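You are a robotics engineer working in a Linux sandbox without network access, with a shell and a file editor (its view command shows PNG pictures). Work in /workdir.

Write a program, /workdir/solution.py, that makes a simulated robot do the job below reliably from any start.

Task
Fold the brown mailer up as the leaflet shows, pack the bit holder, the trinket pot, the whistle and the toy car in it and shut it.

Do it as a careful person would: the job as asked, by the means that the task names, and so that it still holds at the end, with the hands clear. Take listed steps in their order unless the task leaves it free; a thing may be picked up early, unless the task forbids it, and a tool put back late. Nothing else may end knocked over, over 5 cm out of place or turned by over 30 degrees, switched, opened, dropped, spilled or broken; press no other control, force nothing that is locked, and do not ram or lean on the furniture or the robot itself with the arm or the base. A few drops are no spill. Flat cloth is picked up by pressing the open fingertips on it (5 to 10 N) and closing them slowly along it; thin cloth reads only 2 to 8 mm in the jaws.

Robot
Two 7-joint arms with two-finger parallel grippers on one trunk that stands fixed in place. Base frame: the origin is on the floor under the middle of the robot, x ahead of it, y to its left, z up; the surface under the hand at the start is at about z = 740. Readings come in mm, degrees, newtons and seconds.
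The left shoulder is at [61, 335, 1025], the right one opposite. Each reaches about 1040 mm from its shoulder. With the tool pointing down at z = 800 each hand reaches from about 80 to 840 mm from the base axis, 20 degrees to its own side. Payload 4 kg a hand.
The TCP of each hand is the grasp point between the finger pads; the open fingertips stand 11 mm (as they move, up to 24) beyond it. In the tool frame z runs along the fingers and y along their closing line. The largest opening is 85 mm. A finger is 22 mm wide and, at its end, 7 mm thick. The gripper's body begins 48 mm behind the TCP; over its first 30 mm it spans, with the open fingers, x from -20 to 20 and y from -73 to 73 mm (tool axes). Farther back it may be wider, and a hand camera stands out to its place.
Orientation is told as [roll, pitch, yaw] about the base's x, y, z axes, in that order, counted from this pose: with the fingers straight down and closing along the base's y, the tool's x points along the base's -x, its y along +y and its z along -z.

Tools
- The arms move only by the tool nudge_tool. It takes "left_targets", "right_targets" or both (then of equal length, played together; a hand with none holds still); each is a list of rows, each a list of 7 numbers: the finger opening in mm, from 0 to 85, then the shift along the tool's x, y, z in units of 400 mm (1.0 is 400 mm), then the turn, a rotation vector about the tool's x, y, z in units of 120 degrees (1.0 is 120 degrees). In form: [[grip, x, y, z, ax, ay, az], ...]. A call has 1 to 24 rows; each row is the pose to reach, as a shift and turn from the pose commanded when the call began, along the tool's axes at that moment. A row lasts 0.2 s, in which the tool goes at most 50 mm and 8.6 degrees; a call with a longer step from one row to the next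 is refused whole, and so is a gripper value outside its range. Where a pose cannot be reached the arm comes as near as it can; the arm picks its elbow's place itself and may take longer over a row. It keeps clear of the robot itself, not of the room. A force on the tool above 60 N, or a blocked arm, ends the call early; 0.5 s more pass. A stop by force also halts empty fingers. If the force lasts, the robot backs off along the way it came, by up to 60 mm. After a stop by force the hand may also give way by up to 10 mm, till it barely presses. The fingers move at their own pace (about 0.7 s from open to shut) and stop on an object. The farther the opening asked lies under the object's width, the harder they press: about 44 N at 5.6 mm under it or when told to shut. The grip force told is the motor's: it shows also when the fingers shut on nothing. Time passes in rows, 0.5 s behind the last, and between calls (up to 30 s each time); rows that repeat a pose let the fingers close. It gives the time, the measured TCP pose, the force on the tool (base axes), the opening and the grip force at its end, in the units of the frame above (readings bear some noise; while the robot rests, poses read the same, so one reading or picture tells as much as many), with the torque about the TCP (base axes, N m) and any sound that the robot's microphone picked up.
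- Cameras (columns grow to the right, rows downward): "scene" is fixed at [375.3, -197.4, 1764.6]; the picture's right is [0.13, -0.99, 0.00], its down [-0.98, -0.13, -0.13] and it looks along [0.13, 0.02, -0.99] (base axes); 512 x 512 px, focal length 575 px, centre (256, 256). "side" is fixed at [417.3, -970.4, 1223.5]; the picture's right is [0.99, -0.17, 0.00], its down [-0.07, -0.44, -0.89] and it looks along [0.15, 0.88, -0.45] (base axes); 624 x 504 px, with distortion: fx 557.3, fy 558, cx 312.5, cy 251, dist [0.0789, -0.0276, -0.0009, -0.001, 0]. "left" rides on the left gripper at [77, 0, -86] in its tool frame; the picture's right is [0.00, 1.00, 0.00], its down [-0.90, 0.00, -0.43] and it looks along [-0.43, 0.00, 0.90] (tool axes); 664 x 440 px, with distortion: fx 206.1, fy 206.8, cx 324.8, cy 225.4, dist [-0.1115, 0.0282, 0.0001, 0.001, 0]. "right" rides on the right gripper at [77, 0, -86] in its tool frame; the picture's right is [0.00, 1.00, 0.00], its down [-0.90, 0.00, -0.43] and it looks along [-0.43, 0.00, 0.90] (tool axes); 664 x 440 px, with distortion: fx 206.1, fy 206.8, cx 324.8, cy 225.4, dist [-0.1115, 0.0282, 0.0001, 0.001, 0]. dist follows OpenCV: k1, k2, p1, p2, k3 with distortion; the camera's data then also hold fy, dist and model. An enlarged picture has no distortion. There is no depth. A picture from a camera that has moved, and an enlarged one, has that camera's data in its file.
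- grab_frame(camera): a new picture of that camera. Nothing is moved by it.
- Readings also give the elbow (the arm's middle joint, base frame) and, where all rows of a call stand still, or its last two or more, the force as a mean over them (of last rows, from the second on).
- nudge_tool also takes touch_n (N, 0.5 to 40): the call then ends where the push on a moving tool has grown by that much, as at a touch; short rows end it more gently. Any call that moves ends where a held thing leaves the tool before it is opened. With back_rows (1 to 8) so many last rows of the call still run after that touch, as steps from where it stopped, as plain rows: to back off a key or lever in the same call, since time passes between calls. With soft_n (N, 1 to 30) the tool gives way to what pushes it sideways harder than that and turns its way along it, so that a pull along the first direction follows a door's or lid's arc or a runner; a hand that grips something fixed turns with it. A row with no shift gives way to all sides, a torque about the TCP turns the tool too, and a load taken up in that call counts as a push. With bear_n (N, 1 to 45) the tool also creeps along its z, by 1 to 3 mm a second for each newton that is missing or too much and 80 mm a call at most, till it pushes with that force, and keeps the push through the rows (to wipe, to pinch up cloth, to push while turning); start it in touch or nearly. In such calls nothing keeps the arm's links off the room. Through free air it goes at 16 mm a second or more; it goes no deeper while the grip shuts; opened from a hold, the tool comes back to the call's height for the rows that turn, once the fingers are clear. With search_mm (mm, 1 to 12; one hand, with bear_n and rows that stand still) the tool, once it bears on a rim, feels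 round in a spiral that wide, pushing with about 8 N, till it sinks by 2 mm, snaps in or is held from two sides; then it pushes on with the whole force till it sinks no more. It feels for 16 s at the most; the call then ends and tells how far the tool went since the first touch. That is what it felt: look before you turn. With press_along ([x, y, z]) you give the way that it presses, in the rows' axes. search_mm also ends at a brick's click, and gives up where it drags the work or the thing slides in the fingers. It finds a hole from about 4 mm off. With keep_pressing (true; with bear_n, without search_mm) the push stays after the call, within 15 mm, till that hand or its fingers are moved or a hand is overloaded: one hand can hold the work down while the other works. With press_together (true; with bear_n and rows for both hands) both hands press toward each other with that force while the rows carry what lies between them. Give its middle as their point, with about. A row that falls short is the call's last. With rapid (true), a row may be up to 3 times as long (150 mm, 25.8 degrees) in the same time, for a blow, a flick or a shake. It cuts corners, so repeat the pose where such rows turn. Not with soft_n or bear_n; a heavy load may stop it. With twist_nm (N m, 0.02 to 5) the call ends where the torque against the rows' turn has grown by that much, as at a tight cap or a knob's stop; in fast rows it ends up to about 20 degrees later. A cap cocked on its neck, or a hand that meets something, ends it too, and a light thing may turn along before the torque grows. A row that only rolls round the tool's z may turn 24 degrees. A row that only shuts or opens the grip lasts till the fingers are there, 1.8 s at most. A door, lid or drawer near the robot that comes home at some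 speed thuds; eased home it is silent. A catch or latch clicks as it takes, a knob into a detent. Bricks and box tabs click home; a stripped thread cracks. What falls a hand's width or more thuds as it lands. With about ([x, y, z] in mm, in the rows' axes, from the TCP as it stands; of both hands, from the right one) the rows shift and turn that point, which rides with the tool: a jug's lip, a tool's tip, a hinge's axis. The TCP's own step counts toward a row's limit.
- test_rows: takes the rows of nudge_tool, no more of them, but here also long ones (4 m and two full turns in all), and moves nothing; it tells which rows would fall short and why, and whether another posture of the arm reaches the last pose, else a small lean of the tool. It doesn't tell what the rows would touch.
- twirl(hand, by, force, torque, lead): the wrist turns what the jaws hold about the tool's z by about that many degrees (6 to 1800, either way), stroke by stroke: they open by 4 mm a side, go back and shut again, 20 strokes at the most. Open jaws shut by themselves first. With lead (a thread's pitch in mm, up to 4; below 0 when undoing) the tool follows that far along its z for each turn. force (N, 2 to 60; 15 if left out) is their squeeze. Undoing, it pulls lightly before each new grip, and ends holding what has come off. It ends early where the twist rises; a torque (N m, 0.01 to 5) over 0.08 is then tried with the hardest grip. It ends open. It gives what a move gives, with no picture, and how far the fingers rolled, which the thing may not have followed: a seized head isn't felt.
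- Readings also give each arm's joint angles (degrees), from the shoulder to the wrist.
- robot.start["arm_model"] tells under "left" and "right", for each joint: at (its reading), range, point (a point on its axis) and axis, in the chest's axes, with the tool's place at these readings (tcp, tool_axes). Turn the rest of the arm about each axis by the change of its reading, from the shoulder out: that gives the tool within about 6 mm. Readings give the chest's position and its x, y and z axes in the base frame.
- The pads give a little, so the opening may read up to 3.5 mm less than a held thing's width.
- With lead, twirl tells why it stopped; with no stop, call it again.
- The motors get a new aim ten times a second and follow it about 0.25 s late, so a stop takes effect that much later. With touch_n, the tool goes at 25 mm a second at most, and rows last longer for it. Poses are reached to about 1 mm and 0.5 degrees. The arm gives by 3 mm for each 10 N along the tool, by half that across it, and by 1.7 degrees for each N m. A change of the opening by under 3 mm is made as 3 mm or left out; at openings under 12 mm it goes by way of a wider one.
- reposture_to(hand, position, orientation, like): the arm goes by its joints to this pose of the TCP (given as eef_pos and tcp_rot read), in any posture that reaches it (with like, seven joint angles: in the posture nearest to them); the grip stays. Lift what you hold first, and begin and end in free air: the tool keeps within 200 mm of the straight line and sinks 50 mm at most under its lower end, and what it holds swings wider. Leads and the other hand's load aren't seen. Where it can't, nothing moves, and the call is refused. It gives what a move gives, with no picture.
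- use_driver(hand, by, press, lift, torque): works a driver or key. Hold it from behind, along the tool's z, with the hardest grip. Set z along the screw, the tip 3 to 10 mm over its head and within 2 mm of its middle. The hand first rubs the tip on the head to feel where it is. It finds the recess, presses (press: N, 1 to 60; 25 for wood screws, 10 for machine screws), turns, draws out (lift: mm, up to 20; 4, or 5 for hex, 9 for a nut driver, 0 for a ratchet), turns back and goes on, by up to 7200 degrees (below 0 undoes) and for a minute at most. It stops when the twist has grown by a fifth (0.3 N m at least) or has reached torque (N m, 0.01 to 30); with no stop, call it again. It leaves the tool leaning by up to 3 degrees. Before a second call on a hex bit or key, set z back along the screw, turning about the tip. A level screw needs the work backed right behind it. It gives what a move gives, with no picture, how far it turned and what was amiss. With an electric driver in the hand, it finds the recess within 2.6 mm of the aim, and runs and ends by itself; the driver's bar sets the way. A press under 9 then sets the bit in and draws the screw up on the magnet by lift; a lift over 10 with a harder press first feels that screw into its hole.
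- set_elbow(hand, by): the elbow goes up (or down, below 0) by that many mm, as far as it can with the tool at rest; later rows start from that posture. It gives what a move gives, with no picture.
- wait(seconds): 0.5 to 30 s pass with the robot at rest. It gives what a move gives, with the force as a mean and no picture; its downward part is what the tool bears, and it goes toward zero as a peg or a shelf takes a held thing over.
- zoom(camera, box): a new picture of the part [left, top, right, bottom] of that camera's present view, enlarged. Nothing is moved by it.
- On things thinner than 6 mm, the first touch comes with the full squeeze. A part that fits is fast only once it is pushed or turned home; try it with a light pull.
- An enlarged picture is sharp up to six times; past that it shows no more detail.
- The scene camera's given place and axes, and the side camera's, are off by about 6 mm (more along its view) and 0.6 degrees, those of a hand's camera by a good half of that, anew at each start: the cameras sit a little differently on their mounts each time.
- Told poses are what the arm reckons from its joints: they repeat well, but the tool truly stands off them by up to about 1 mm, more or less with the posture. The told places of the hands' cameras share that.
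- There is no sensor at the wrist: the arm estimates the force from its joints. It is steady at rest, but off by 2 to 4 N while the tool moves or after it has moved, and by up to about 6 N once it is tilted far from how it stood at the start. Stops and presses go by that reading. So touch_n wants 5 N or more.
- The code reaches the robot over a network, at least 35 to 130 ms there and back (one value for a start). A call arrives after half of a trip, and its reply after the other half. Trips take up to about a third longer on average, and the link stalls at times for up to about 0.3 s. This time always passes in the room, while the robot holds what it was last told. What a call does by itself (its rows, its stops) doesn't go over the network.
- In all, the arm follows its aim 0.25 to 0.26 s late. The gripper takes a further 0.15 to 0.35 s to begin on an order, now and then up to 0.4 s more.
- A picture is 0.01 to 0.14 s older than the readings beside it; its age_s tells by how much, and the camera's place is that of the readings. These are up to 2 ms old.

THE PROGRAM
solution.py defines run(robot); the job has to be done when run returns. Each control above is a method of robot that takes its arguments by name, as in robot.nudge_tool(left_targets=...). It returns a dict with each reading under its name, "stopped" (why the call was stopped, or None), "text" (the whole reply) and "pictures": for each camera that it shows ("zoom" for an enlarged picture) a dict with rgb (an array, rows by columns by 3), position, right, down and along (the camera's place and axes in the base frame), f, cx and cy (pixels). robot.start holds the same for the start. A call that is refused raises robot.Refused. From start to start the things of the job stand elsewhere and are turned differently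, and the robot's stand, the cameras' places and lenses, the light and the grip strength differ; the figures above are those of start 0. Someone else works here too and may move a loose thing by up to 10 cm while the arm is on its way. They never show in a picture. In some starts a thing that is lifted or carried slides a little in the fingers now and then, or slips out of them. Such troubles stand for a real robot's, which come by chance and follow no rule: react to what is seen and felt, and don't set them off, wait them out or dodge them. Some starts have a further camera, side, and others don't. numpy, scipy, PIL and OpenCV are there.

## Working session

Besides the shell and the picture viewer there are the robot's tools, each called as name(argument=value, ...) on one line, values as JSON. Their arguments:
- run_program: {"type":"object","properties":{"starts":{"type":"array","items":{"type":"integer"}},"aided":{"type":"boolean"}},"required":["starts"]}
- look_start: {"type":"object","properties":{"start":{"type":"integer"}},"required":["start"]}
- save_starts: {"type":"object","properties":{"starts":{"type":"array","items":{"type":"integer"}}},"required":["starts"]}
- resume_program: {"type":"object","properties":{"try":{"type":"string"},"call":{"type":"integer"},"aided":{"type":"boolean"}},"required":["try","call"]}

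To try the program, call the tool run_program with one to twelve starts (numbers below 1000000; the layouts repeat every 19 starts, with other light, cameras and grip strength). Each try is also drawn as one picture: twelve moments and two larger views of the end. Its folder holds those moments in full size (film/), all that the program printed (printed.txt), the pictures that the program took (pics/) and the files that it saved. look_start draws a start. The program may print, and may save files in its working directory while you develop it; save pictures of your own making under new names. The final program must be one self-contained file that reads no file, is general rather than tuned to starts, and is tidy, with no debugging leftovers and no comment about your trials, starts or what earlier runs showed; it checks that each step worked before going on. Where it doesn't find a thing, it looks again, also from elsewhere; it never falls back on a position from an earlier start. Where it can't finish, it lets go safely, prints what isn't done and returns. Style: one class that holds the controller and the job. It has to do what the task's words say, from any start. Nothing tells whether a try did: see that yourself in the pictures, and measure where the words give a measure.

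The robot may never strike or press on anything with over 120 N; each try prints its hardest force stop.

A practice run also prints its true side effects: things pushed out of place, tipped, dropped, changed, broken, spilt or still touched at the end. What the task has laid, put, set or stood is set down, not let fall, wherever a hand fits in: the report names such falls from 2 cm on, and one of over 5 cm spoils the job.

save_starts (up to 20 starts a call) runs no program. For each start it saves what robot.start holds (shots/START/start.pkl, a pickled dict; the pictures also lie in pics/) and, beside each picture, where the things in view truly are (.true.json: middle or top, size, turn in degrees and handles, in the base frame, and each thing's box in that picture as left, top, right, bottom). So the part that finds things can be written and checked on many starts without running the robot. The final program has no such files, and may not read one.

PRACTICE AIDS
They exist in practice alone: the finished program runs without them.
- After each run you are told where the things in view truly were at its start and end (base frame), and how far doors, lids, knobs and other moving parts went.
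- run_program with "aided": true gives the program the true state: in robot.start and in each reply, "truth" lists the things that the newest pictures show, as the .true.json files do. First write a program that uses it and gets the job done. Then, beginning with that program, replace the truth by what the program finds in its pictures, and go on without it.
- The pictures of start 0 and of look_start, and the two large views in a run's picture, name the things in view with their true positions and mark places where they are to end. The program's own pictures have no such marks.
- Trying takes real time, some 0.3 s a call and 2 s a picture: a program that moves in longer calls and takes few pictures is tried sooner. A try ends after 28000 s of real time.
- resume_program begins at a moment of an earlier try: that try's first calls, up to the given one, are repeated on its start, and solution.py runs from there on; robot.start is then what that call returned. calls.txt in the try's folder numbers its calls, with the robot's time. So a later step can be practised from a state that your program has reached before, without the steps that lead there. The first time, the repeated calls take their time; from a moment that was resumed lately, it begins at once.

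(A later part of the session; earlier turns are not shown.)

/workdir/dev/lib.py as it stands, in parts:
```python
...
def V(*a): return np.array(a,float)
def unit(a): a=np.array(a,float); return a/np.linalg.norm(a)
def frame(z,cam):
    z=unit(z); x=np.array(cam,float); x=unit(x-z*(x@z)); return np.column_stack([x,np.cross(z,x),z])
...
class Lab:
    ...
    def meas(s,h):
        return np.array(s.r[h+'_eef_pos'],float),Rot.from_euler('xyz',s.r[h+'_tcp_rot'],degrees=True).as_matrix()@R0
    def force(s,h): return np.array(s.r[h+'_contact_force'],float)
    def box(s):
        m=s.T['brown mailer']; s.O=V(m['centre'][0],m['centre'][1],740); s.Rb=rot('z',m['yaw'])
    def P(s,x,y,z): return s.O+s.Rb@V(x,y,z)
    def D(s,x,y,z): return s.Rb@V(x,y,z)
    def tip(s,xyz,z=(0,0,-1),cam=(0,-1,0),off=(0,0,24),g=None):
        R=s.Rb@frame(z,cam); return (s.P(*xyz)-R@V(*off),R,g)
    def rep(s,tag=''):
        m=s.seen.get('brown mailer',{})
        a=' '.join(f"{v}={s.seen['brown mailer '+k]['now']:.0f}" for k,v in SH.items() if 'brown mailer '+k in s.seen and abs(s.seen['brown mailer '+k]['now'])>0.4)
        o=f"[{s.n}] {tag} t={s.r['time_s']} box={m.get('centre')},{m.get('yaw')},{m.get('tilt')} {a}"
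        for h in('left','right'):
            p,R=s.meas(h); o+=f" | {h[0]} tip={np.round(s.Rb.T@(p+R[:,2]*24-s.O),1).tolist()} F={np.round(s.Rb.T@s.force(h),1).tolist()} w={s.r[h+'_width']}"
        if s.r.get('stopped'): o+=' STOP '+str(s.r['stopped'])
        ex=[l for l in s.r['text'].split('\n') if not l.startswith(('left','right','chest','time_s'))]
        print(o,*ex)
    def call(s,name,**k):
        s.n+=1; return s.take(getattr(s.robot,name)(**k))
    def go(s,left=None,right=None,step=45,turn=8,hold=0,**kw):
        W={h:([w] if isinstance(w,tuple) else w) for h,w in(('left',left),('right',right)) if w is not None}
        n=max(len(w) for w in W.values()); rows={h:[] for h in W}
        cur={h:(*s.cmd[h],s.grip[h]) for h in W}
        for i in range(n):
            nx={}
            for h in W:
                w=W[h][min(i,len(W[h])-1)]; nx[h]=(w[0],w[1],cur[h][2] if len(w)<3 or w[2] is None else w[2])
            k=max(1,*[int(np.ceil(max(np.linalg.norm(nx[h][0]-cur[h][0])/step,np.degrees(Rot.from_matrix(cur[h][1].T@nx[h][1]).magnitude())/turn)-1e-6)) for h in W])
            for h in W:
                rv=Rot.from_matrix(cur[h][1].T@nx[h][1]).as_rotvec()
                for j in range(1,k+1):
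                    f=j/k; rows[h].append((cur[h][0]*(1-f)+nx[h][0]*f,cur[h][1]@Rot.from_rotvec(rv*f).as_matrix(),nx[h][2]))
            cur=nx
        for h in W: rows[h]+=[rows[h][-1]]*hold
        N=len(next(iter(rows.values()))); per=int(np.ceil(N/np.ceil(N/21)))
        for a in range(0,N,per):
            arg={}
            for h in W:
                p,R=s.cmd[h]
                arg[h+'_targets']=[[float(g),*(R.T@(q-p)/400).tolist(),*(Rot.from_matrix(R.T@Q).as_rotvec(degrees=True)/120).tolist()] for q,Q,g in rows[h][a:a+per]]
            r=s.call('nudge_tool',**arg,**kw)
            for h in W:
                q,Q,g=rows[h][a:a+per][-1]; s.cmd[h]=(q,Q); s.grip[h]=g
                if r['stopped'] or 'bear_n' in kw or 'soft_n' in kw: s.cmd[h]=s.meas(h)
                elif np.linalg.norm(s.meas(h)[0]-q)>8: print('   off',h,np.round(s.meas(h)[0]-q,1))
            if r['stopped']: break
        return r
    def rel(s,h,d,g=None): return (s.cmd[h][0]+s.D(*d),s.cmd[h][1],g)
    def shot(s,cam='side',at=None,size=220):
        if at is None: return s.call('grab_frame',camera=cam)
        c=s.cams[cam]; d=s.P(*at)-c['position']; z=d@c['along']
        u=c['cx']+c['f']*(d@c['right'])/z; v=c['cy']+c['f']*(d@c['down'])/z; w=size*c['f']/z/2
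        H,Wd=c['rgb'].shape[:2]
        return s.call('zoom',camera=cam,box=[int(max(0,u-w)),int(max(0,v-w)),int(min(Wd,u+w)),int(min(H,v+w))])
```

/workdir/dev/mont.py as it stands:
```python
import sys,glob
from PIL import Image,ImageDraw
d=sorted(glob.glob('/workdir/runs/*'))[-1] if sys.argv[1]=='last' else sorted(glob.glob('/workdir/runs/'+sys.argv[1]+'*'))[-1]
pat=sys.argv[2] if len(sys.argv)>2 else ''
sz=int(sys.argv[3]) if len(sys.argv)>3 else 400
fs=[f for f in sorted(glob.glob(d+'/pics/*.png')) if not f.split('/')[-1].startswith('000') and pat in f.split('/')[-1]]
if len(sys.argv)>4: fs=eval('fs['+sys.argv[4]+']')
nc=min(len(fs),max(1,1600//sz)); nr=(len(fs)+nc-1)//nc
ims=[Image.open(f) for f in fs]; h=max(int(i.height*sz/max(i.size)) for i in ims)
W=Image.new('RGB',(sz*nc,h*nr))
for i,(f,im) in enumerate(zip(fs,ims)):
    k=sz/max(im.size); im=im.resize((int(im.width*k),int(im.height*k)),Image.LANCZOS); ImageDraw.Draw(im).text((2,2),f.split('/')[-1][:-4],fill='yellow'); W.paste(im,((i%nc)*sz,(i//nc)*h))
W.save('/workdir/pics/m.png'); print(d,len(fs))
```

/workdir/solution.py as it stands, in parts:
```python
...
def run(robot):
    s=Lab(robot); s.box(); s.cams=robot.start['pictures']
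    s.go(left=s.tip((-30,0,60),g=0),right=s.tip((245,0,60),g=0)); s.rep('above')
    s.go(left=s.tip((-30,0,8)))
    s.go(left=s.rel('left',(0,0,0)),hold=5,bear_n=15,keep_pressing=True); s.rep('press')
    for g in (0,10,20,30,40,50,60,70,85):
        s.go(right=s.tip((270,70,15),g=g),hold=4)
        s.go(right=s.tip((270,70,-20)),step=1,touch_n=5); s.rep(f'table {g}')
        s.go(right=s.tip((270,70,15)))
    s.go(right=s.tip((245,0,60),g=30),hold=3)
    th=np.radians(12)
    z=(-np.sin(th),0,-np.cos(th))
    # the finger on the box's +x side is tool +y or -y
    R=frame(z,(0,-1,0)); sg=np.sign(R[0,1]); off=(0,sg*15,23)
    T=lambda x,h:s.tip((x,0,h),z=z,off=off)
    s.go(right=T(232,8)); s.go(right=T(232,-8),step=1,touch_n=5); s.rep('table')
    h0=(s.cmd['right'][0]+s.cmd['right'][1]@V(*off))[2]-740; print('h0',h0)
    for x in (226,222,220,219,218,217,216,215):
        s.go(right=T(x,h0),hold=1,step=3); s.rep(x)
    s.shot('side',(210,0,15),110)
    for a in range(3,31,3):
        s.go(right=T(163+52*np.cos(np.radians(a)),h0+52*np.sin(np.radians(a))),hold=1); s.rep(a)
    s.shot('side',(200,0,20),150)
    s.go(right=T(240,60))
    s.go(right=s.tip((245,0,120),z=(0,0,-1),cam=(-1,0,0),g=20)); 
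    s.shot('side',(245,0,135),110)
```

run_program(starts=[6], aided=true)

```text
start 6: the program ran to its end; ended at 80 s after 56 calls; force stops 0; side effects: order box is still touched; picture: runs/004_start6/film.png
truly, at the start (base frame, mm): brown mailer middle [388.0, -100.0, 741.0], turned -89.0 degrees; bit holder middle [373.0, 219.0, 753.0], turned -91.0 degrees; brown mailer inside top [392.0, -100.0, 743.0], turned -89.0 degrees; trinket pot middle [471.0, 197.0, 753.0], turned -84.0 degrees; whistle middle [423.0, 237.0, 752.0], turned -99.0 degrees; toy car middle [532.0, 217.0, 754.0], turned -88.0 degrees; brown mailer lid middle [567.0, -97.0, 741.0], turned to -0.0 degrees (shut 90.0, open 0.0); brown mailer back wall middle [478.0, -99.0, 741.0], turned to -0.0 degrees (shut 90.0, open 0.0); brown mailer right lid wing middle [570.0, -206.0, 741.0], turned to 0.0 degrees (shut 90.0, open 0.0); brown mailer right back ear middle [479.0, -221.0, 741.0], turned to 0.0 degrees (shut 90.0, open 0.0); brown mailer tuck flap middle [652.0, -96.0, 741.0], turned to -0.0 degrees (shut 90.0, open 0.0); order tray middle [447.0, 219.0, 746.0], turned -94.0 degrees; brown mailer left lid wing middle [567.0, 11.0, 741.0], turned to 0.0 degrees (shut 90.0, open 0.0); brown mailer right outer wall middle [389.0, -228.0, 741.0], turned to 0.0 degrees (shut 90.0, open 0.0); brown mailer left back ear middle [475.0, 23.0, 741.0], turned to 0.0 degrees (shut 90.0, open 0.0); brown mailer right wall top middle [390.0, -260.0, 741.0], turned to 0.0 degrees (shut 90.0, open 0.0)
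truly, at the end (base frame, mm): brown mailer middle [388.0, -101.0, 741.0], turned -89.0 degrees; bit holder middle [373.0, 219.0, 753.0], turned -91.0 degrees; brown mailer inside top [392.0, -101.0, 743.0], turned -89.0 degrees; trinket pot middle [471.0, 197.0, 753.0], turned -84.0 degrees; whistle middle [423.0, 237.0, 752.0], turned -99.0 degrees; toy car middle [532.0, 217.0, 754.0], turned -88.0 degrees; brown mailer back wall middle [479.0, -99.0, 741.0], turned to 0.0 degrees (shut 90.0, open 0.0); brown mailer left outer wall middle [386.0, 27.0, 742.0], turned to 0.0 degrees (shut 90.0, open 0.0); brown mailer front wall middle [298.0, -102.0, 742.0], turned to 0.0 degrees (shut 90.0, open 0.0); brown mailer left back ear middle [475.0, 23.0, 742.0], turned to 0.0 degrees (shut 90.0, open 0.0); brown mailer left wall top middle [386.0, 59.0, 742.0], turned to -0.0 degrees (shut 90.0, open 0.0); brown mailer left front ear middle [297.0, 20.0, 742.0], turned to 0.0 degrees (shut 90.0, open 0.0); brown mailer right inner wall middle [391.0, -292.0, 742.0], turned to 0.2 degrees (shut 90.0, open 0.0); brown mailer right outer wall middle [390.0, -228.0, 742.0], turned to 0.1 degrees (shut 90.0, open 0.0); brown mailer left inner wall middle [385.0, 91.0, 742.0], turned to -0.0 degrees (shut 90.0, open 0.0); brown mailer right wall top middle [390.0, -261.0, 742.0], turned to -0.0 degrees (shut 90.0, open 0.0)
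truly, parts that move: brown mailer lid turns from 90 (shut) to 0 (open) degrees: -0 at the start, -0 to -0 on the way, -0 at the end; brown mailer back wall turns from 90 (shut) to 0 (open) degrees: -0 at the start, -0 to -0 on the way, 0 at the end; brown mailer right lid wing turns from 90 (shut) to 0 (open) degrees: 0 at the start, 0 to 0 on the way, 0 at the end; brown mailer right back ear turns from 90 (shut) to 0 (open) degrees: 0 at the start, 0 to 0 on the way, 0 at the end; brown mailer tuck flap turns from 90 (shut) to 0 (open) degrees: -0 at the start, -0 to -0 on the way, -0 at the end; brown mailer left lid wing turns from 90 (shut) to 0 (open) degrees: 0 at the start, 0 to 0 on the way, 0 at the end; brown mailer right outer wall turns from 90 (shut) to 0 (open) degrees: 0 at the start, 0 to 0.3 on the way, 0.1 at the end; brown mailer left back ear turns from 90 (shut) to 0 (open) degrees: 0 at the start, 0 to 0 on the way, 0 at the end
=0.0 | r tip=[205.1, 0.5, 3.5] F=[1.2, -0.1, -0.7] w=29.4
[37] 219 t=62.9 box=[388.0, -101.0, 741.0],-89.0,0  | l tip=[-29.8, 1.6, 2.5] F=[-4.5, -2.2, 14.8] w=0.0 | r tip=[204.1, 0.2, 3.7] F=[2.5, -0.0, -0.7] w=29.4
[38] 218 t=63.9 box=[388.0, -101.0, 741.0],-89.0,0  | l tip=[-29.8, 1.6, 2.5] F=[-4.6, -2.2, 14.7] w=0.0 | r tip=[204.0, 0.2, 3.9] F=[3.9, 0.0, -0.7] w=30.1
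[39] 217 t=64.8 box=[388.0, -101.0, 741.0],-89.0,0  | l tip=[-29.8, 1.6, 2.5] F=[-4.6, -2.3, 14.7] w=0.0 | r tip=[203.8, 0.2, 3.8] F=[5.3, 0.2, -0.1] w=30.4
[40] 216 t=65.8 box=[388.0, -101.0, 741.0],-89.0,0  | l tip=[-29.8, 1.6, 2.5] F=[-4.6, -2.3, 14.6] w=0.0 | r tip=[203.7, 0.1, 4.0] F=[7.4, 1.0, -0.4] w=30.4
[41] 215 t=66.8 box=[388.0, -101.0, 741.0],-89.0,0  | l tip=[-29.8, 1.6, 2.5] F=[-4.8, -2.2, 14.7] w=0.0 | r tip=[203.4, 0.1, 3.4] F=[8.5, 2.2, -1.1] w=30.7
[43] 3 t=67.8 box=[388.0, -101.0, 741.0],-89.0,0 Rt=1 Ri=1 | l tip=[-29.8, 1.6, 2.5] F=[-4.6, -2.1, 14.7] w=0.0 | r tip=[203.5, 0.2, 6.0] F=[7.9, 0.8, -0.1] w=30.7
[44] 6 t=68.7 box=[388.0, -101.0, 741.0],-89.0,0 Rt=3 Ri=2 | l tip=[-29.8, 1.6, 2.5] F=[-4.8, -2.2, 14.8] w=0.0 | r tip=[203.1, 0.1, 9.1] F=[7.3, 2.2, -0.1] w=30.7
[45] 9 t=69.7 box=[388.0, -101.0, 741.0],-89.0,0 Rt=4 Ri=4 | l tip=[-29.8, 1.6, 2.5] F=[-4.7, -2.2, 14.6] w=0.0 | r tip=[203.0, 0.3, 12.0] F=[8.0, 1.1, 0.1] w=30.7
[46] 12 t=70.6 box=[388.0, -101.0, 741.0],-89.0,0 Rt=5 Ri=5 | l tip=[-29.8, 1.6, 2.5] F=[-4.8, -2.1, 14.7] w=0.0 | r tip=[202.4, 0.3, 14.4] F=[7.7, 0.2, -0.1] w=30.7
[47] 15 t=71.5 box=[388.0, -101.0, 741.0],-89.0,0 Rt=7 Ri=7 | l tip=[-29.8, 1.6, 2.5] F=[-4.6, -2.0, 14.7] w=0.0 | r tip=[201.4, 0.2, 17.6] F=[8.5, 0.9, 1.2] w=30.7
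[48] 18 t=72.5 box=[388.0, -101.0, 741.0],-89.0,0 Rt=8 Ri=8 | l tip=[-29.8, 1.6, 2.5] F=[-4.8, -2.2, 14.8] w=0.0 | r tip=[200.8, 0.3, 20.5] F=[10.1, 0.8, 2.3] w=30.7
[49] 21 t=73.5 box=[388.0, -101.0, 741.0],-89.0,0 Rt=9 Ri=9 | l tip=[-29.8, 1.6, 2.5] F=[-4.7, -2.1, 14.9] w=0.0 | r tip=[200.2, 0.2, 22.4] F=[8.8, 1.2, 1.8] w=30.7
[50] 24 t=74.4 box=[388.0, -101.0, 741.0],-89.0,0 Rt=11 Ri=11 | l tip=[-29.8, 1.6, 2.5] F=[-4.6, -2.2, 14.7] w=0.0 | r tip=[199.2, 0.2, 25.4] F=[10.1, 0.4, 2.2] w=30.7
[51] 27 t=75.4 box=[388.0, -101.0, 741.0],-89.0,0 Rt=12 Ri=12 | l tip=[-29.8, 1.6, 2.5] F=[-4.7, -2.0, 14.6] w=0.0 | r tip=[198.1, 0.2, 27.5] F=[9.1, 1.1, 2.0] w=30.7
[52] 30 t=76.3 box=[388.0, -101.0, 741.0],-89.0,0 Rt=14 Ri=14 | l tip=[-29.8, 1.6, 2.5] F=[-4.7, -2.1, 14.6] w=0.0 | r tip=[196.7, 0.3, 30.6] F=[9.0, 1.1, 2.3] w=30.7
```

```bash
cd /workdir; cut -c1-230 $(ls -d runs/*|tail -1)/printed.txt | sed 's/| l tip.*| r/| r/' | head -16; python3 dev/mont.py last zoom 512
```

```text
[1] above t=3.3 box=[388.0, -100.0, 741.0],-89.0,0  | r tip=[244.9, -0.6, 60.2] F=[1.0, 0.3, 1.5] w=0.0
[3] press t=6.0 box=[388.0, -100.0, 741.0],-89.0,0  | r tip=[244.8, -0.9, 60.3] F=[1.0, 0.2, 1.5] w=0.0
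[5] table 0 t=9.2 box=[388.0, -100.0, 741.0],-89.0,0  | r tip=[269.7, 69.5, 14.4] F=[1.8, -1.8, 0.3] w=0.0 STOP stopped in row 4 (right hand): the force on the tool changed by a
[8] table 10 t=14.3 box=[388.0, -100.0, 741.0],-89.0,0  | r tip=[270.2, 70.4, 11.0] F=[2.2, 0.5, 0.2] w=9.9 STOP stopped in row 8 (right hand): the force on the tool changed by 
[11] table 20 t=19.4 box=[388.0, -100.0, 741.0],-89.0,0  | r tip=[270.0, 70.0, 11.0] F=[0.5, 0.3, -1.3] w=20.1 STOP stopped in row 8 (right hand): the force on the tool changed 
[14] table 30 t=24.7 box=[388.0, -101.0, 741.0],-89.0,0  | r tip=[270.0, 70.2, 8.9] F=[0.9, 0.7, 0.2] w=30.1 STOP stopped in row 10 (right hand): the force on the tool changed b
[17] table 40 t=29.2 box=[388.0, -101.0, 741.0],-89.0,0  | r tip=[270.0, 69.2, 9.7] F=[0.7, 0.8, 0.2] w=40.0 STOP stopped in row 7 (right hand): the force on the tool changed by
[20] table 50 t=35.4 box=[388.0, -101.0, 741.0],-89.0,0  | r tip=[269.8, 70.7, 4.5] F=[1.4, 2.3, 1.2] w=49.9 STOP stopped in row 15 (right hand): the force on the tool changed b
[23] table 60 t=41.6 box=[388.0, -101.0, 741.0],-89.0,0  | r tip=[270.8, 69.8, 4.6] F=[0.3, 1.5, 0.1] w=60.1 STOP stopped in row 14 (right hand): the force on the tool changed b
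[26] table 70 t=48.8 box=[388.0, -101.0, 741.0],-89.0,0  | r tip=[269.6, 70.2, -0.2] F=[0.2, 0.2, 0.6] w=70.1 STOP stopped in row 18 (right hand): the force on the tool changed 
[29] table 85 t=53.0 box=[388.0, -101.0, 741.0],-89.0,0  | r tip=[269.1, 69.7, 14.1] F=[0.2, -0.6, -0.4] w=84.9 STOP stopped in row 5 (right hand): the force on the tool changed
[33] table t=58.5 box=[388.0, -101.0, 741.0],-89.0,0  | r tip=[218.2, -0.7, 3.8] F=[1.6, 1.1, -0.4] w=29.4 STOP stopped in row 8 (right hand): the force on the tool changed by a
h0 1.498636772634427
[34] 226 t=59.9 box=[388.0, -101.0, 741.0],-89.0,0  | r tip=[211.0, 0.2, 3.7] F=[1.9, 1.2, 1.7] w=29.4
[35] 222 t=61.0 box=[388.0, -101.0, 741.0],-89.0,0  | r tip=[207.4, 0.1, 3.9] F=[1.4, -0.0, -1.3] w=29.4
[36] 220 t=62.0 box=[388.0, -101.0, 741.0],-89.0,0  | r tip=[205.1, 0.5, 3.5] F=[1.2, -0.1, -0.7] w=29.4
/workdir/runs/004_start6 3
```

View /workdir/pics/m.png

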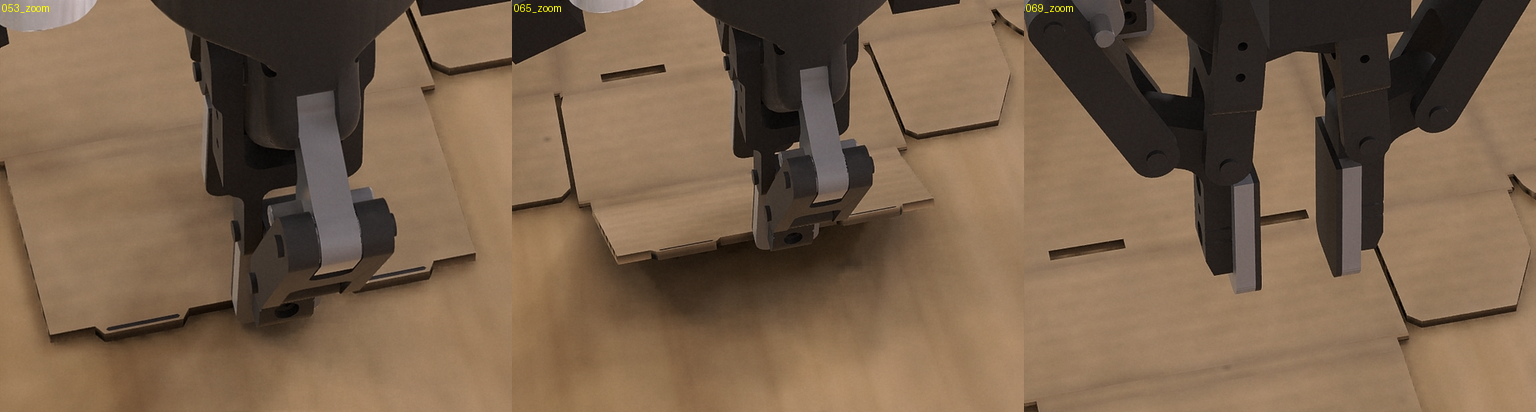

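```bash
cd /workdir; cat >> dev/lib.py <<'EOF'
def tipz(g): return float(np.interp(g,[0,20,30,40,50,60,70,85],[24,23.6,23,22,20.6,18.8,16.2,11]))
def sd(a): return np.sin(np.radians(a))
def cd(a): return np.cos(np.radians(a))
def finger(s,xyz,n,tilt,g,cam):
    """pose with the inner tip edge of one finger at xyz; its pad faces along n (level), leaning back by tilt"""
    n=unit(n); z=n*sd(tilt)+V(0,0,-1)*cd(tilt); R=frame(z,cam); sg=-np.sign(R[:,1]@(n*cd(tilt)+V(0,0,1)*sd(tilt)))
    return s.tip(xyz,z=z,cam=cam,off=(0,sg*g/2,tipz(g)),g=g)
EOF
cat > dev/e3.py <<'EOF'
def run(robot):
    s=Lab(robot); s.box(); s.cams=robot.start['pictures']
    g=30
    T=lambda y,h,t=12:finger(s,(40,y,h),(0,1,0),t,g,(1,0,0))
    s.go(left=s.tip((-70,40,80),g=0),right=T(-128,60)); s.rep('above'); print(s.r['text'])
    s.go(left=s.tip((-70,40,8)))
    s.go(left=s.rel('left',(0,0,0)),hold=5,bear_n=15,keep_pressing=True); s.rep('press')
    s.go(right=T(-125,8)); s.go(right=T(-125,1.0),step=3); s.go(right=T(-116,1.0),step=3); s.rep('edge')
    s.go(right=[T(-61.4-55*cd(a),1+55*sd(a)) for a in range(5,26,5)]); s.rep('lift')
    s.go(right=T(-105,12),step=4); s.rep('under')
    s.shot('side',(40,-90,15),200)
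    for A in (45,70,90,110,130,150):
        def Q(a,r=35): return T(-61.4-r*cd(a)-2*sd(a),1.5+r*sd(a)-2*cd(a))
        if A<=90:
            s.go(right=[Q(a) for a in range(20,A+1,5)],hold=1); s.rep(f'to {A}')
        else:
            s.go(right=[Q(a) for a in range(20,91,10)]+[Q(a,48) for a in range(90,A+1,10)],hold=1); s.rep(f'to {A}')
        s.shot('side',(40,-70,25),200)
        s.go(right=[(s.cmd['right'][0]+s.D(0,0,0),s.cmd['right'][1],g)]+[Q(a) for a in range(min(A,90),19,-10)]+[T(-100,6)]); s.rep('back')
        s.call('wait',seconds=3); s.rep('wait')
EOF
sed -i 's/    g=30$/    g=70/' dev/e3.py
cat dev/lib.py dev/e3.py > solution.py
```

```text
(no output)
```

run_program(starts=[6], aided=true)

```text
start 6: the program ran to its end; ended at 68 s after 33 calls; force stops 0; side effects: order box is still touched; picture: runs/005_start6/film.png
truly, at the start (base frame, mm): brown mailer middle [388.0, -100.0, 741.0], turned -89.0 degrees; bit holder middle [373.0, 219.0, 753.0], turned -91.0 degrees; brown mailer inside top [392.0, -100.0, 743.0], turned -89.0 degrees; trinket pot middle [471.0, 197.0, 753.0], turned -84.0 degrees; whistle middle [423.0, 237.0, 752.0], turned -99.0 degrees; toy car middle [532.0, 217.0, 754.0], turned -88.0 degrees; brown mailer lid middle [567.0, -97.0, 741.0], turned to -0.0 degrees (shut 90.0, open 0.0); brown mailer back wall middle [478.0, -99.0, 741.0], turned to -0.0 degrees (shut 90.0, open 0.0); brown mailer right lid wing middle [570.0, -206.0, 741.0], turned to 0.0 degrees (shut 90.0, open 0.0); brown mailer right back ear middle [479.0, -221.0, 741.0], turned to 0.0 degrees (shut 90.0, open 0.0); brown mailer tuck flap middle [652.0, -96.0, 741.0], turned to -0.0 degrees (shut 90.0, open 0.0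); order tray middle [447.0, 219.0, 746.0], turned -94.0 degrees; brown mailer left lid wing middle [567.0, 11.0, 741.0], turned to 0.0 degrees (shut 90.0, open 0.0); brown mailer right outer wall middle [389.0, -228.0, 741.0], turned to 0.0 degrees (shut 90.0, open 0.0); brown mailer left back ear middle [475.0, 23.0, 741.0], turned to 0.0 degrees (shut 90.0, open 0.0); brown mailer right wall top middle [390.0, -260.0, 741.0], turned to 0.0 degrees (shut 90.0, open 0.0)
truly, at the end (base frame, mm): brown mailer middle [388.0, -101.0, 741.0], turned -89.0 degrees; bit holder middle [373.0, 219.0, 753.0], turned -91.0 degrees; brown mailer inside top [392.0, -101.0, 743.0], turned -89.0 degrees; trinket pot middle [471.0, 197.0, 753.0], turned -84.0 degrees; whistle middle [423.0, 237.0, 752.0], turned -99.0 degrees; toy car middle [532.0, 217.0, 754.0], turned -88.0 degrees; brown mailer front wall middle [298.0, -102.0, 742.0], turned to -0.0 degrees (shut 90.0, open 0.0); brown mailer left outer wall middle [386.0, 27.0, 741.0], turned to 0.0 degrees (shut 90.0, open 0.0); brown mailer left back ear middle [476.0, 23.0, 741.0], turned to 0.0 degrees (shut 90.0, open 0.0); brown mailer back wall middle [479.0, -99.0, 741.0], turned to 0.0 degrees (shut 90.0, open 0.0); brown mailer right front ear middle [301.0, -224.0, 742.0], turned to 0.0 degrees (shut 90.0, open 0.0); brown mailer left wall top middle [386.0, 59.0, 742.0], turned to -0.0 degrees (shut 90.0, open 0.0); brown mailer right outer wall middle [390.0, -228.0, 742.0], turned to -0.0 degrees (shut 90.0, open 0.0); brown mailer left inner wall middle [385.0, 91.0, 742.0], turned to -0.0 degrees (shut 90.0, open 0.0); brown mailer left front ear middle [297.0, 20.0, 742.0], turned to 0.0 degrees (shut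 90.0, open 0.0); brown mailer right wall top middle [391.0, -261.0, 742.0], turned to -0.0 degrees (shut 90.0, open 0.0)
truly, parts that move: brown mailer lid turns from 90 (shut) to 0 (open) degrees: -0 at the start, -0 to -0 on the way, -0 at the end; brown mailer back wall turns from 90 (shut) to 0 (open) degrees: -0 at the start, -0 to -0 on the way, 0 at the end; brown mailer right lid wing turns from 90 (shut) to 0 (open) degrees: 0 at the start, 0 to 0 on the way, 0 at the end; brown mailer right back ear turns from 90 (shut) to 0 (open) degrees: 0 at the start, 0 to 0 on the way, 0 at the end; brown mailer tuck flap turns from 90 (shut) to 0 (open) degrees: -0 at the start, -0 to -0 on the way, -0 at the end; brown mailer left lid wing turns from 90 (shut) to 0 (open) degrees: 0 at the start, 0 to 0 on the way, 0 at the end; brown mailer right outer wall turns from 90 (shut) to 0 (open) degrees: 0 at the start, 0 to 0 on the way, -0 at the end; brown mailer left back ear turns from 90 (shut) to 0 (open) degrees: 0 at the start, 0 to 0 on the way, 0 at the end
.3, 40.5, 2.5] F=[-2.9, -2.1, 14.0] w=0.0 | r tip=[40.0, -64.6, 5.6] F=[-0.2, 0.4, 0.0] w=70.4
[14] to 70 t=24.0 box=[388.0, -100.0, 741.0],-89.0,0  | l tip=[-69.2, 40.5, 2.5] F=[-2.8, -2.2, 13.9] w=0.0 | r tip=[40.0, -39.4, 33.2] F=[2.4, -0.0, 0.8] w=70.4
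[16] back t=26.2 box=[388.0, -100.0, 741.0],-89.0,0  | l tip=[-69.1, 40.6, 2.5] F=[-2.5, -2.8, 15.3] w=0.0 | r tip=[39.7, -65.4, 5.9] F=[0.1, 0.5, -0.6] w=70.4
[17] wait t=29.8 box=[388.0, -101.0, 741.0],-89.0,0  | l tip=[-69.1, 40.6, 2.5] F=[-2.6, -2.9, 15.6] w=0.0 | r tip=[39.9, -65.1, 6.0] F=[0.2, 0.4, -0.6] w=70.4
[18] to 90 t=33.6 box=[388.0, -101.0, 741.0],-89.0,0  | l tip=[-69.1, 40.6, 2.5] F=[-2.3, -2.8, 15.4] w=0.0 | r tip=[40.2, -28.4, 36.1] F=[1.0, 0.5, -1.0] w=70.4
[20] back t=36.2 box=[388.0, -101.0, 741.0],-89.0,0  | l tip=[-69.1, 40.7, 2.5] F=[-2.6, -2.8, 15.7] w=0.0 | r tip=[40.0, -64.7, 5.8] F=[1.4, -0.3, 0.4] w=70.4
[21] wait t=39.8 box=[388.0, -101.0, 741.0],-89.0,0  | l tip=[-69.0, 40.7, 2.5] F=[-2.4, -2.6, 15.5] w=0.0 | r tip=[39.9, -64.7, 5.9] F=[1.4, -0.3, 0.4] w=70.4
[22] to 110 t=42.7 box=[388.0, -101.0, 741.0],-89.0,0  | l tip=[-69.0, 40.7, 2.5] F=[-2.3, -2.5, 15.4] w=0.0 | r tip=[40.5, -11.9, 46.5] F=[0.4, 0.7, 0.0] w=70.4
[24] back t=45.3 box=[388.0, -101.0, 741.0],-89.0,0  | l tip=[-69.0, 40.8, 2.5] F=[-2.4, -2.6, 15.4] w=0.0 | r tip=[40.4, -65.1, 5.7] F=[0.8, -0.0, 0.5] w=70.4
[25] wait t=48.9 box=[388.0, -101.0, 741.0],-89.0,0  | l tip=[-68.9, 40.8, 2.5] F=[-2.2, -2.3, 15.4] w=0.0 | r tip=[40.3, -64.7, 6.0] F=[0.8, -0.0, 0.5] w=70.4
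[26] to 130 t=52.2 box=[388.0, -101.0, 741.0],-89.0,0  | l tip=[-68.9, 40.8, 2.5] F=[-2.0, -2.3, 15.5] w=0.0 | r tip=[40.2, 3.3, 39.1] F=[1.3, 1.2, 0.3] w=70.4
[28] back t=54.9 box=[388.0, -101.0, 741.0],-89.0,0  | l tip=[-68.9, 40.8, 2.5] F=[-2.3, -2.3, 15.3] w=0.0 | r tip=[40.0, -65.4, 5.6] F=[1.0, 0.4, 0.5] w=70.4
[29] wait t=58.4 box=[388.0, -101.0, 741.0],-89.0,0  | l tip=[-68.8, 40.9, 2.4] F=[-2.0, -2.5, 15.5] w=0.0 | r tip=[39.9, -65.3, 5.8] F=[0.7, 0.7, 0.4] w=70.4
[30] to 150 t=62.2 box=[388.0, -101.0, 741.0],-89.0,0  | l tip=[-68.7, 40.9, 2.4] F=[-2.1, -2.2, 15.4] w=0.0 | r tip=[40.2, 14.5, 26.6] F=[-1.3, 1.5, 1.2] w=70.4
[32] back t=64.9 box=[388.0, -101.0, 741.0],-89.0,0  | l tip=[-68.7, 40.9, 2.4] F=[-2.0, -2.0, 15.5] w=0.0 | r tip=[40.4, -64.6, 5.5] F=[-0.4, 1.0, 0.3] w=70.4
[33] wait t=68.4 box=[388.0, -101.0, 741.0],-89.0,0  | l tip=[-68.7, 41.0, 2.4] F=[-1.8, -2.2, 15.1] w=0.0 | r tip=[39.7, -64.9, 5.5] F=[1.5, 1.9, 0.3] w=70.4
```

```bash
cd /workdir; cut -c1-230 $(ls -d runs/*|tail -1)/printed.txt | sed 's/| l tip.*| r/| r/' | head -40; python3 dev/mont.py last zoom 400
```

```text
[1] above t=3.7 box=[388.0, -100.0, 741.0],-89.0,0  | r tip=[39.8, -91.7, 60.0] F=[0.5, 1.2, -0.3] w=70.4
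time_s: 3.7
left_eef_pos: [427.1, -29.8, 844.0]
left_tcp_rot: [-0.1, 0.0, 0.9]
left_contact_force: [-0.5, 0.5, -0.2]
left_ft_torque: [-0.18, -0.01, 0.07]
left_width: 0.0
left_gripper_force: 27.6
left_joint angles: [19.3, 48.1, -44.6, 87.9, 37.3, 59.5, 105.5]
left_elbow: [354.9, 234.9, 1309.0]
right_eef_pos: [292.1, -141.6, 823.5]
right_tcp_rot: [-11.8, -0.2, 90.9]
right_contact_force: [1.2, -0.5, -0.3]
right_ft_torque: [0.11, 0.3, 0.02]
right_width: 70.4
right_gripper_force: 0.1
right_joint angles: [10.1, 28.7, -49.2, 138.7, 68.4, 33.3, 154.2]
right_elbow: [256.0, -303.0, 1396.1]
left joints allow a turn about the tool's z of: [90.0, -350.0]
right joints allow a turn about the tool's z of: [360.0, -30.0]
chest position: [-0.2, 0.1, 1024.7]
chest axes: [[1.0, 0.0, 0.0], [0.0, 1.0, 0.0], [0.0, 0.0, 1.0]]
[3] press t=6.5 box=[388.0, -100.0, 741.0],-89.0,0  | r tip=[39.7, -92.0, 60.1] F=[0.5, 1.4, -0.2] w=70.4
[6] edge t=9.8 box=[388.0, -100.0, 741.0],-89.0,0  | r tip=[39.0, -81.6, 2.2] F=[0.1, -2.0, 4.4] w=70.7
[7] lift t=11.3 box=[388.0, -100.0, 741.0],-89.0,0  | r tip=[39.5, -74.8, 23.9] F=[1.8, 2.0, 0.5] w=70.4
[8] under t=12.8 box=[388.0, -100.0, 741.0],-89.0,0  | r tip=[39.3, -69.2, 11.9] F=[0.9, -0.0, 2.3] w=70.4
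[10] to 45 t=15.6 box=[388.0, -100.0, 741.0],-89.0,0  | r tip=[39.6, -52.7, 24.3] F=[1.0, -0.0, 1.3] w=70.4
[12] back t=17.4 box=[388.0, -100.0, 741.0],-89.0,0  | r tip=[40.3, -64.7, 5.5] F=[-0.2, 0.3, -0.2] w=70.4
[13] wait t=21.0 box=[388.0, -100.0, 741.0],-89.0,0  | r tip=[40.0, -64.6, 5.6] F=[-0.2, 0.4, 0.0] w=70.4
[14] to 70 t=24.0 box=[388.0, -100.0, 741.0],-89.0,0  | r tip=[40.0, -39.4, 33.2] F=[2.4, -0.0, 0.8] w=70.4
[16] back t=26.2 box=[388.0, -100.0, 741.0],-89.0,0  | r tip=[39.7, -65.4, 5.9] F=[0.1, 0.5, -0.6] w=70.4
[17] wait t=29.8 box=[388.0, -101.0, 741.0],-89.0,0  | r tip=[39.9, -65.1, 6.0] F=[0.2, 0.4, -0.6] w=70.4
[18] to 90 t=33.6 box=[388.0, -101.0, 741.0],-89.0,0  | r tip=[40.2, -28.4, 36.1] F=[1.0, 0.5, -1.0] w=70.4
[20] back t=36.2 box=[388.0, -101.0, 741.0],-89.0,0  | r tip=[40.0, -64.7, 5.8] F=[1.4, -0.3, 0.4] w=70.4
[21] wait t=39.8 box=[388.0, -101.0, 741.0],-89.0,0  | r tip=[39.9, -64.7, 5.9] F=[1.4, -0.3, 0.4] w=70.4
[22] to 110 t=42.7 box=[388.0, -101.0, 741.0],-89.0,0  | r tip=[40.5, -11.9, 46.5] F=[0.4, 0.7, 0.0] w=70.4
[24] back t=45.3 box=[388.0, -101.0, 741.0],-89.0,0  | r tip=[40.4, -65.1, 5.7] F=[0.8, -0.0, 0.5] w=70.4
[25] wait t=48.9 box=[388.0, -101.0, 741.0],-89.0,0  | r tip=[40.3, -64.7, 6.0] F=[0.8, -0.0, 0.5] w=70.4
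[26] to 130 t=52.2 box=[388.0, -101.0, 741.0],-89.0,0  | r tip=[40.2, 3.3, 39.1] F=[1.3, 1.2, 0.3] w=70.4
[28] back t=54.9 box=[388.0, -101.0, 741.0],-89.0,0  | r tip=[40.0, -65.4, 5.6] F=[1.0, 0.4, 0.5] w=70.4
/workdir/runs/005_start6 7
```

View /workdir/pics/m.png

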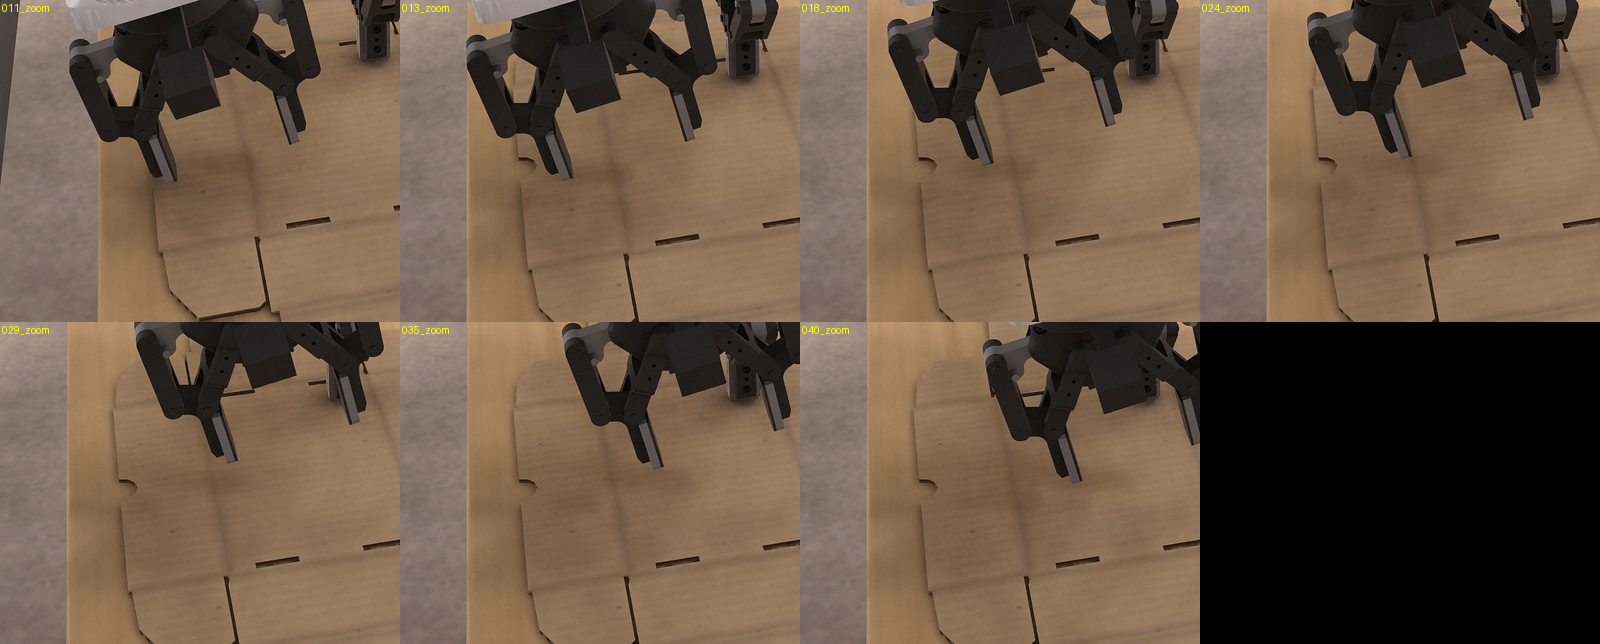

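```bash
cd /workdir; python3 - <<'EOF'
import re
t=open('dev/lib.py').read()
t=t.replace("def tipz(g): return float(np.interp(g,[0,20,30,40,50,60,70,85],[24,23.6,23,22,20.6,18.8,16.2,11]))","def tipz(g): return float(np.sqrt(57.15**2-(g/2-5.9)**2)-32.85)")
t=t.replace("""            p,R=s.meas(h); o+=f" | {h[0]} tip={np.round(s.Rb.T@(p+R[:,2]*24-s.O),1).tolist()} F={np.round(s.Rb.T@s.force(h),1).tolist()} w={s.r[h+'_width']}\"""",
"""            if h[0] not in s.show: continue
            p,R=s.meas(h); o+=f" | {h[0]} {np.round(s.Rb.T@(p+R@s.off[h]-s.O),1).tolist()} F={np.round(s.Rb.T@s.force(h)).astype(int).tolist()} w={s.r[h+'_width']}\"""")
t=t.replace("s.n=0\n","s.n=0; s.show='lr'; s.off={'left':V(0,0,24),'right':V(0,0,24)}; s.lastbox=None\n")
t=t.replace("return (s.P(*xyz)-R@V(*off),R,g)","return (s.P(*xyz)-R@V(*off),R,g,V(*off))")
t=t.replace("        n=max(len(w) for w in W.values())","        for h in W:\n            if len(W[h][-1])>3: s.off[h]=W[h][-1][3]\n        n=max(len(w) for w in W.values())")
t=t.replace("""        o=f"[{s.n}] {tag} t={s.r['time_s']} box={m.get('centre')},{m.get('yaw')},{m.get('tilt')} {a}\"""","""        b=f"box={m.get('centre')},{m.get('yaw')},{m.get('tilt')}"; o=f"[{s.n}] {tag} {b if b!=s.lastbox else ''} {a}"; s.lastbox=b""")
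t=t.replace("        if s.r.get('stopped'): o+=' STOP '+str(s.r['stopped'])\n","")
t=t.replace("ex=[l for l","ex=[l[:110] for l")
open('dev/lib.py','w').write(t)
EOF
cat > dev/e3.py <<'EOF'
def run(robot):
    s=Lab(robot); s.box(); s.cams=robot.start['pictures']; s.show='r'
    g=70
    T=lambda y,h,t=5:finger(s,(40,y,h),(0,1,0),t,g,(1,0,0))
    s.go(left=s.tip((-70,40,80),g=0),right=T(-128,60)); s.rep('above')
    s.go(left=s.tip((-70,40,8)))
    s.go(left=s.rel('left',(0,0,0)),hold=5,bear_n=15,keep_pressing=True); s.rep('press')
    s.go(right=T(-125,8))
    for h in (2,1,0,-1,-2): s.go(right=T(-125,h),step=3); s.rep(h)
    for y in (-122,-120,-118,-117,-116): s.go(right=T(y,-0.5),step=2); s.rep(y)
    s.go(right=[T(-61.4-55*cd(a),1+55*sd(a)) for a in range(5,26,5)]); s.rep('lift')
    s.go(right=T(-105,12),step=4); s.rep('under')
    s.shot('side',(40,-90,15),200)
    for A in (45,70,90,110,130,150):
        def Q(a,r=35): return T(-61.4-r*cd(a)-2*sd(a),1.5+r*sd(a)-2*cd(a))
        if A<=90:
            s.go(right=[Q(a) for a in range(20,A+1,5)],hold=1); s.rep(f'to {A}')
        else:
            s.go(right=[Q(a) for a in range(20,91,10)]+[Q(a,48) for a in range(90,A+1,10)],hold=1); s.rep(f'to {A}')
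        s.shot('side',(40,-70,25),200)
        s.go(right=[Q(a) for a in range(min(A,90),19,-10)]+[T(-100,6)]); s.rep('back')
        s.call('wait',seconds=3); s.rep('wait')
EOF
cat dev/lib.py dev/e3.py > solution.py
```

```text
(no output)
```

run_program(starts=[6], aided=true)

```text
start 6: the program ran to its end; ended at 74 s after 41 calls; force stops 0; side effects: order box is still touched; picture: runs/006_start6/film.png
truly, at the start (base frame, mm): brown mailer middle [388.0, -100.0, 741.0], turned -89.0 degrees; bit holder middle [373.0, 219.0, 753.0], turned -91.0 degrees; brown mailer inside top [392.0, -100.0, 743.0], turned -89.0 degrees; trinket pot middle [471.0, 197.0, 753.0], turned -84.0 degrees; whistle middle [423.0, 237.0, 752.0], turned -99.0 degrees; toy car middle [532.0, 217.0, 754.0], turned -88.0 degrees; brown mailer lid middle [567.0, -97.0, 741.0], turned to -0.0 degrees (shut 90.0, open 0.0); brown mailer back wall middle [478.0, -99.0, 741.0], turned to -0.0 degrees (shut 90.0, open 0.0); brown mailer right lid wing middle [570.0, -206.0, 741.0], turned to 0.0 degrees (shut 90.0, open 0.0); brown mailer right back ear middle [479.0, -221.0, 741.0], turned to 0.0 degrees (shut 90.0, open 0.0); brown mailer tuck flap middle [652.0, -96.0, 741.0], turned to -0.0 degrees (shut 90.0, open 0.0); order tray middle [447.0, 219.0, 746.0], turned -94.0 degrees; brown mailer left lid wing middle [567.0, 11.0, 741.0], turned to 0.0 degrees (shut 90.0, open 0.0); brown mailer right outer wall middle [389.0, -228.0, 741.0], turned to 0.0 degrees (shut 90.0, open 0.0); brown mailer left back ear middle [475.0, 23.0, 741.0], turned to 0.0 degrees (shut 90.0, open 0.0); brown mailer right wall top middle [390.0, -260.0, 741.0], turned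 to 0.0 degrees (shut 90.0, open 0.0)
truly, at the end (base frame, mm): brown mailer middle [389.0, -101.0, 741.0], turned -89.0 degrees; bit holder middle [373.0, 219.0, 753.0], turned -91.0 degrees; brown mailer inside top [393.0, -101.0, 743.0], turned -89.0 degrees; trinket pot middle [471.0, 197.0, 753.0], turned -84.0 degrees; whistle middle [423.0, 237.0, 752.0], turned -99.0 degrees; toy car middle [532.0, 217.0, 754.0], turned -88.0 degrees; brown mailer front wall middle [299.0, -103.0, 742.0], turned to 1.3 degrees (shut 90.0, open 0.0); brown mailer left outer wall middle [386.0, 26.0, 741.0], turned to 0.0 degrees (shut 90.0, open 0.0); brown mailer left back ear middle [475.0, 23.0, 741.0], turned to 0.0 degrees (shut 90.0, open 0.0); brown mailer right front ear middle [302.0, -225.0, 742.0], turned to 0.0 degrees (shut 90.0, open 0.0); brown mailer back wall middle [479.0, -99.0, 741.0], turned to 0.0 degrees (shut 90.0, open 0.0); brown mailer left wall top middle [385.0, 59.0, 742.0], turned to -0.0 degrees (shut 90.0, open 0.0); brown mailer right outer wall middle [392.0, -229.0, 742.0], turned to -0.0 degrees (shut 90.0, open 0.0); brown mailer left inner wall middle [385.0, 90.0, 742.0], turned to -0.0 degrees (shut 90.0, open 0.0); brown mailer right wall top middle [392.0, -261.0, 742.0], turned to 0.0 degrees (shut 90.0, open 0.0); brown mailer left front ear middle [297.0, 19.0, 742.0], turned to -0.0 degrees (shut 90.0, open 0.0)
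truly, parts that move: brown mailer lid turns from 90 (shut) to 0 (open) degrees: -0 at the start, -0 to -0 on the way, -0 at the end; brown mailer back wall turns from 90 (shut) to 0 (open) degrees: -0 at the start, -0 to -0 on the way, 0 at the end; brown mailer right lid wing turns from 90 (shut) to 0 (open) degrees: 0 at the start, 0 to 0 on the way, 0 at the end; brown mailer right back ear turns from 90 (shut) to 0 (open) degrees: 0 at the start, 0 to 0 on the way, 0 at the end; brown mailer tuck flap turns from 90 (shut) to 0 (open) degrees: -0 at the start, -0 to -0 on the way, -0 at the end; brown mailer left lid wing turns from 90 (shut) to 0 (open) degrees: 0 at the start, 0 to 0 on the way, 0 at the end; brown mailer right outer wall turns from 90 (shut) to 0 (open) degrees: 0 at the start, 0 to 0 on the way, -0 at the end; brown mailer left back ear turns from 90 (shut) to 0 (open) degrees: 0 at the start, 0 to 0 on the way, 0 at the end
[1] above box=[388.0, -100.0, 741.0],-89.0,0  | r [39.9, -128.8, 60.4] F=[1, 0, 1] w=70.4
[3] press   | r [39.8, -128.8, 60.6] F=[1, 0, 0] w=70.4
[5] 2   | r [39.9, -125.6, 2.6] F=[2, -1, -1] w=70.4
[6] 1   | r [39.9, -125.3, 1.4] F=[2, 0, 1] w=70.4
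[7] 0   | r [39.8, -125.4, 0.3] F=[3, 0, 0] w=70.4
[8] -1   | r [39.7, -125.4, -0.1] F=[2, 1, 2] w=70.4
[9] -2   | r [39.7, -126.2, -0.1] F=[2, -1, 4] w=70.7
[10] -122   | r [39.5, -123.8, 0.0] F=[0, 0, 3] w=70.7
[11] -120   | r [40.3, -120.6, 0.1] F=[2, 2, 1] w=70.4
[12] -118   | r [40.4, -119.7, -0.1] F=[1, -1, 3] w=70.7
[13] -117   | r [40.9, -119.0, -0.0] F=[2, -2, 2] w=70.7
[14] -116   | r [40.9, -118.7, -0.1] F=[3, -3, 2] w=70.7
[15] lift box=[389.0, -101.0, 741.0],-89.0,0 F=1 | r [39.9, -111.7, 24.7] F=[2, 1, 1] w=70.4
[16] under  F=1 | r [40.0, -105.3, 11.9] F=[1, 1, 1] w=70.4
[18] to 45  F=1 | r [39.5, -88.2, 25.4] F=[1, 1, -1] w=70.4
[20] back  F=1 | r [40.5, -99.3, 5.7] F=[0, -1, 1] w=70.4
[21] wait  F=1 | r [39.8, -99.7, 6.7] F=[2, 1, 1] w=70.4
[22] to 70  F=1 | r [40.3, -74.9, 33.8] F=[0, 1, 0] w=70.4
[24] back  F=1 | r [39.7, -99.6, 5.7] F=[3, 2, 0] w=70.4
[25] wait  F=1 | r [39.7, -99.4, 6.0] F=[3, 2, 0] w=70.4
[26] to 90  F=1 | r [40.0, -63.3, 36.5] F=[2, 1, 0] w=70.4
[28] back  F=1 | r [40.3, -99.8, 5.9] F=[1, 0, 0] w=70.4
[29] wait  F=1 | r [40.3, -99.8, 6.2] F=[2, 0, -1] w=70.4
[30] to 110  F=1 | r [40.2, -47.4, 47.7] F=[2, 1, 0] w=70.4
[32] back  F=1 | r [40.0, -100.8, 6.1] F=[1, -1, 0] w=70.4
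[33] wait  F=1 | r [39.9, -100.5, 6.3] F=[1, -1, 0] w=70.4
[34] to 130  F=1 | r [39.8, -32.8, 39.2] F=[3, 0, 2] w=70.4
[36] back  F=1 | r [40.0, -100.9, 6.5] F=[1, 1, 1] w=70.4
[37] wait  F=1 | r [39.9, -100.6, 6.6] F=[1, 1, 1] w=70.4
[38] to 150  F=1 | r [40.2, -21.5, 27.0] F=[1, 0, 0] w=70.4
[40] back  F=1 | r [40.2, -99.9, 6.3] F=[2, 0, 0] w=70.4
[41] wait  F=1 | r [40.2, -100.1, 6.2] F=[2, 0, 0] w=70.4
```

```bash
cd /workdir; python3 dev/mont.py last zoom 400
```

```text
/workdir/runs/006_start6 7
```

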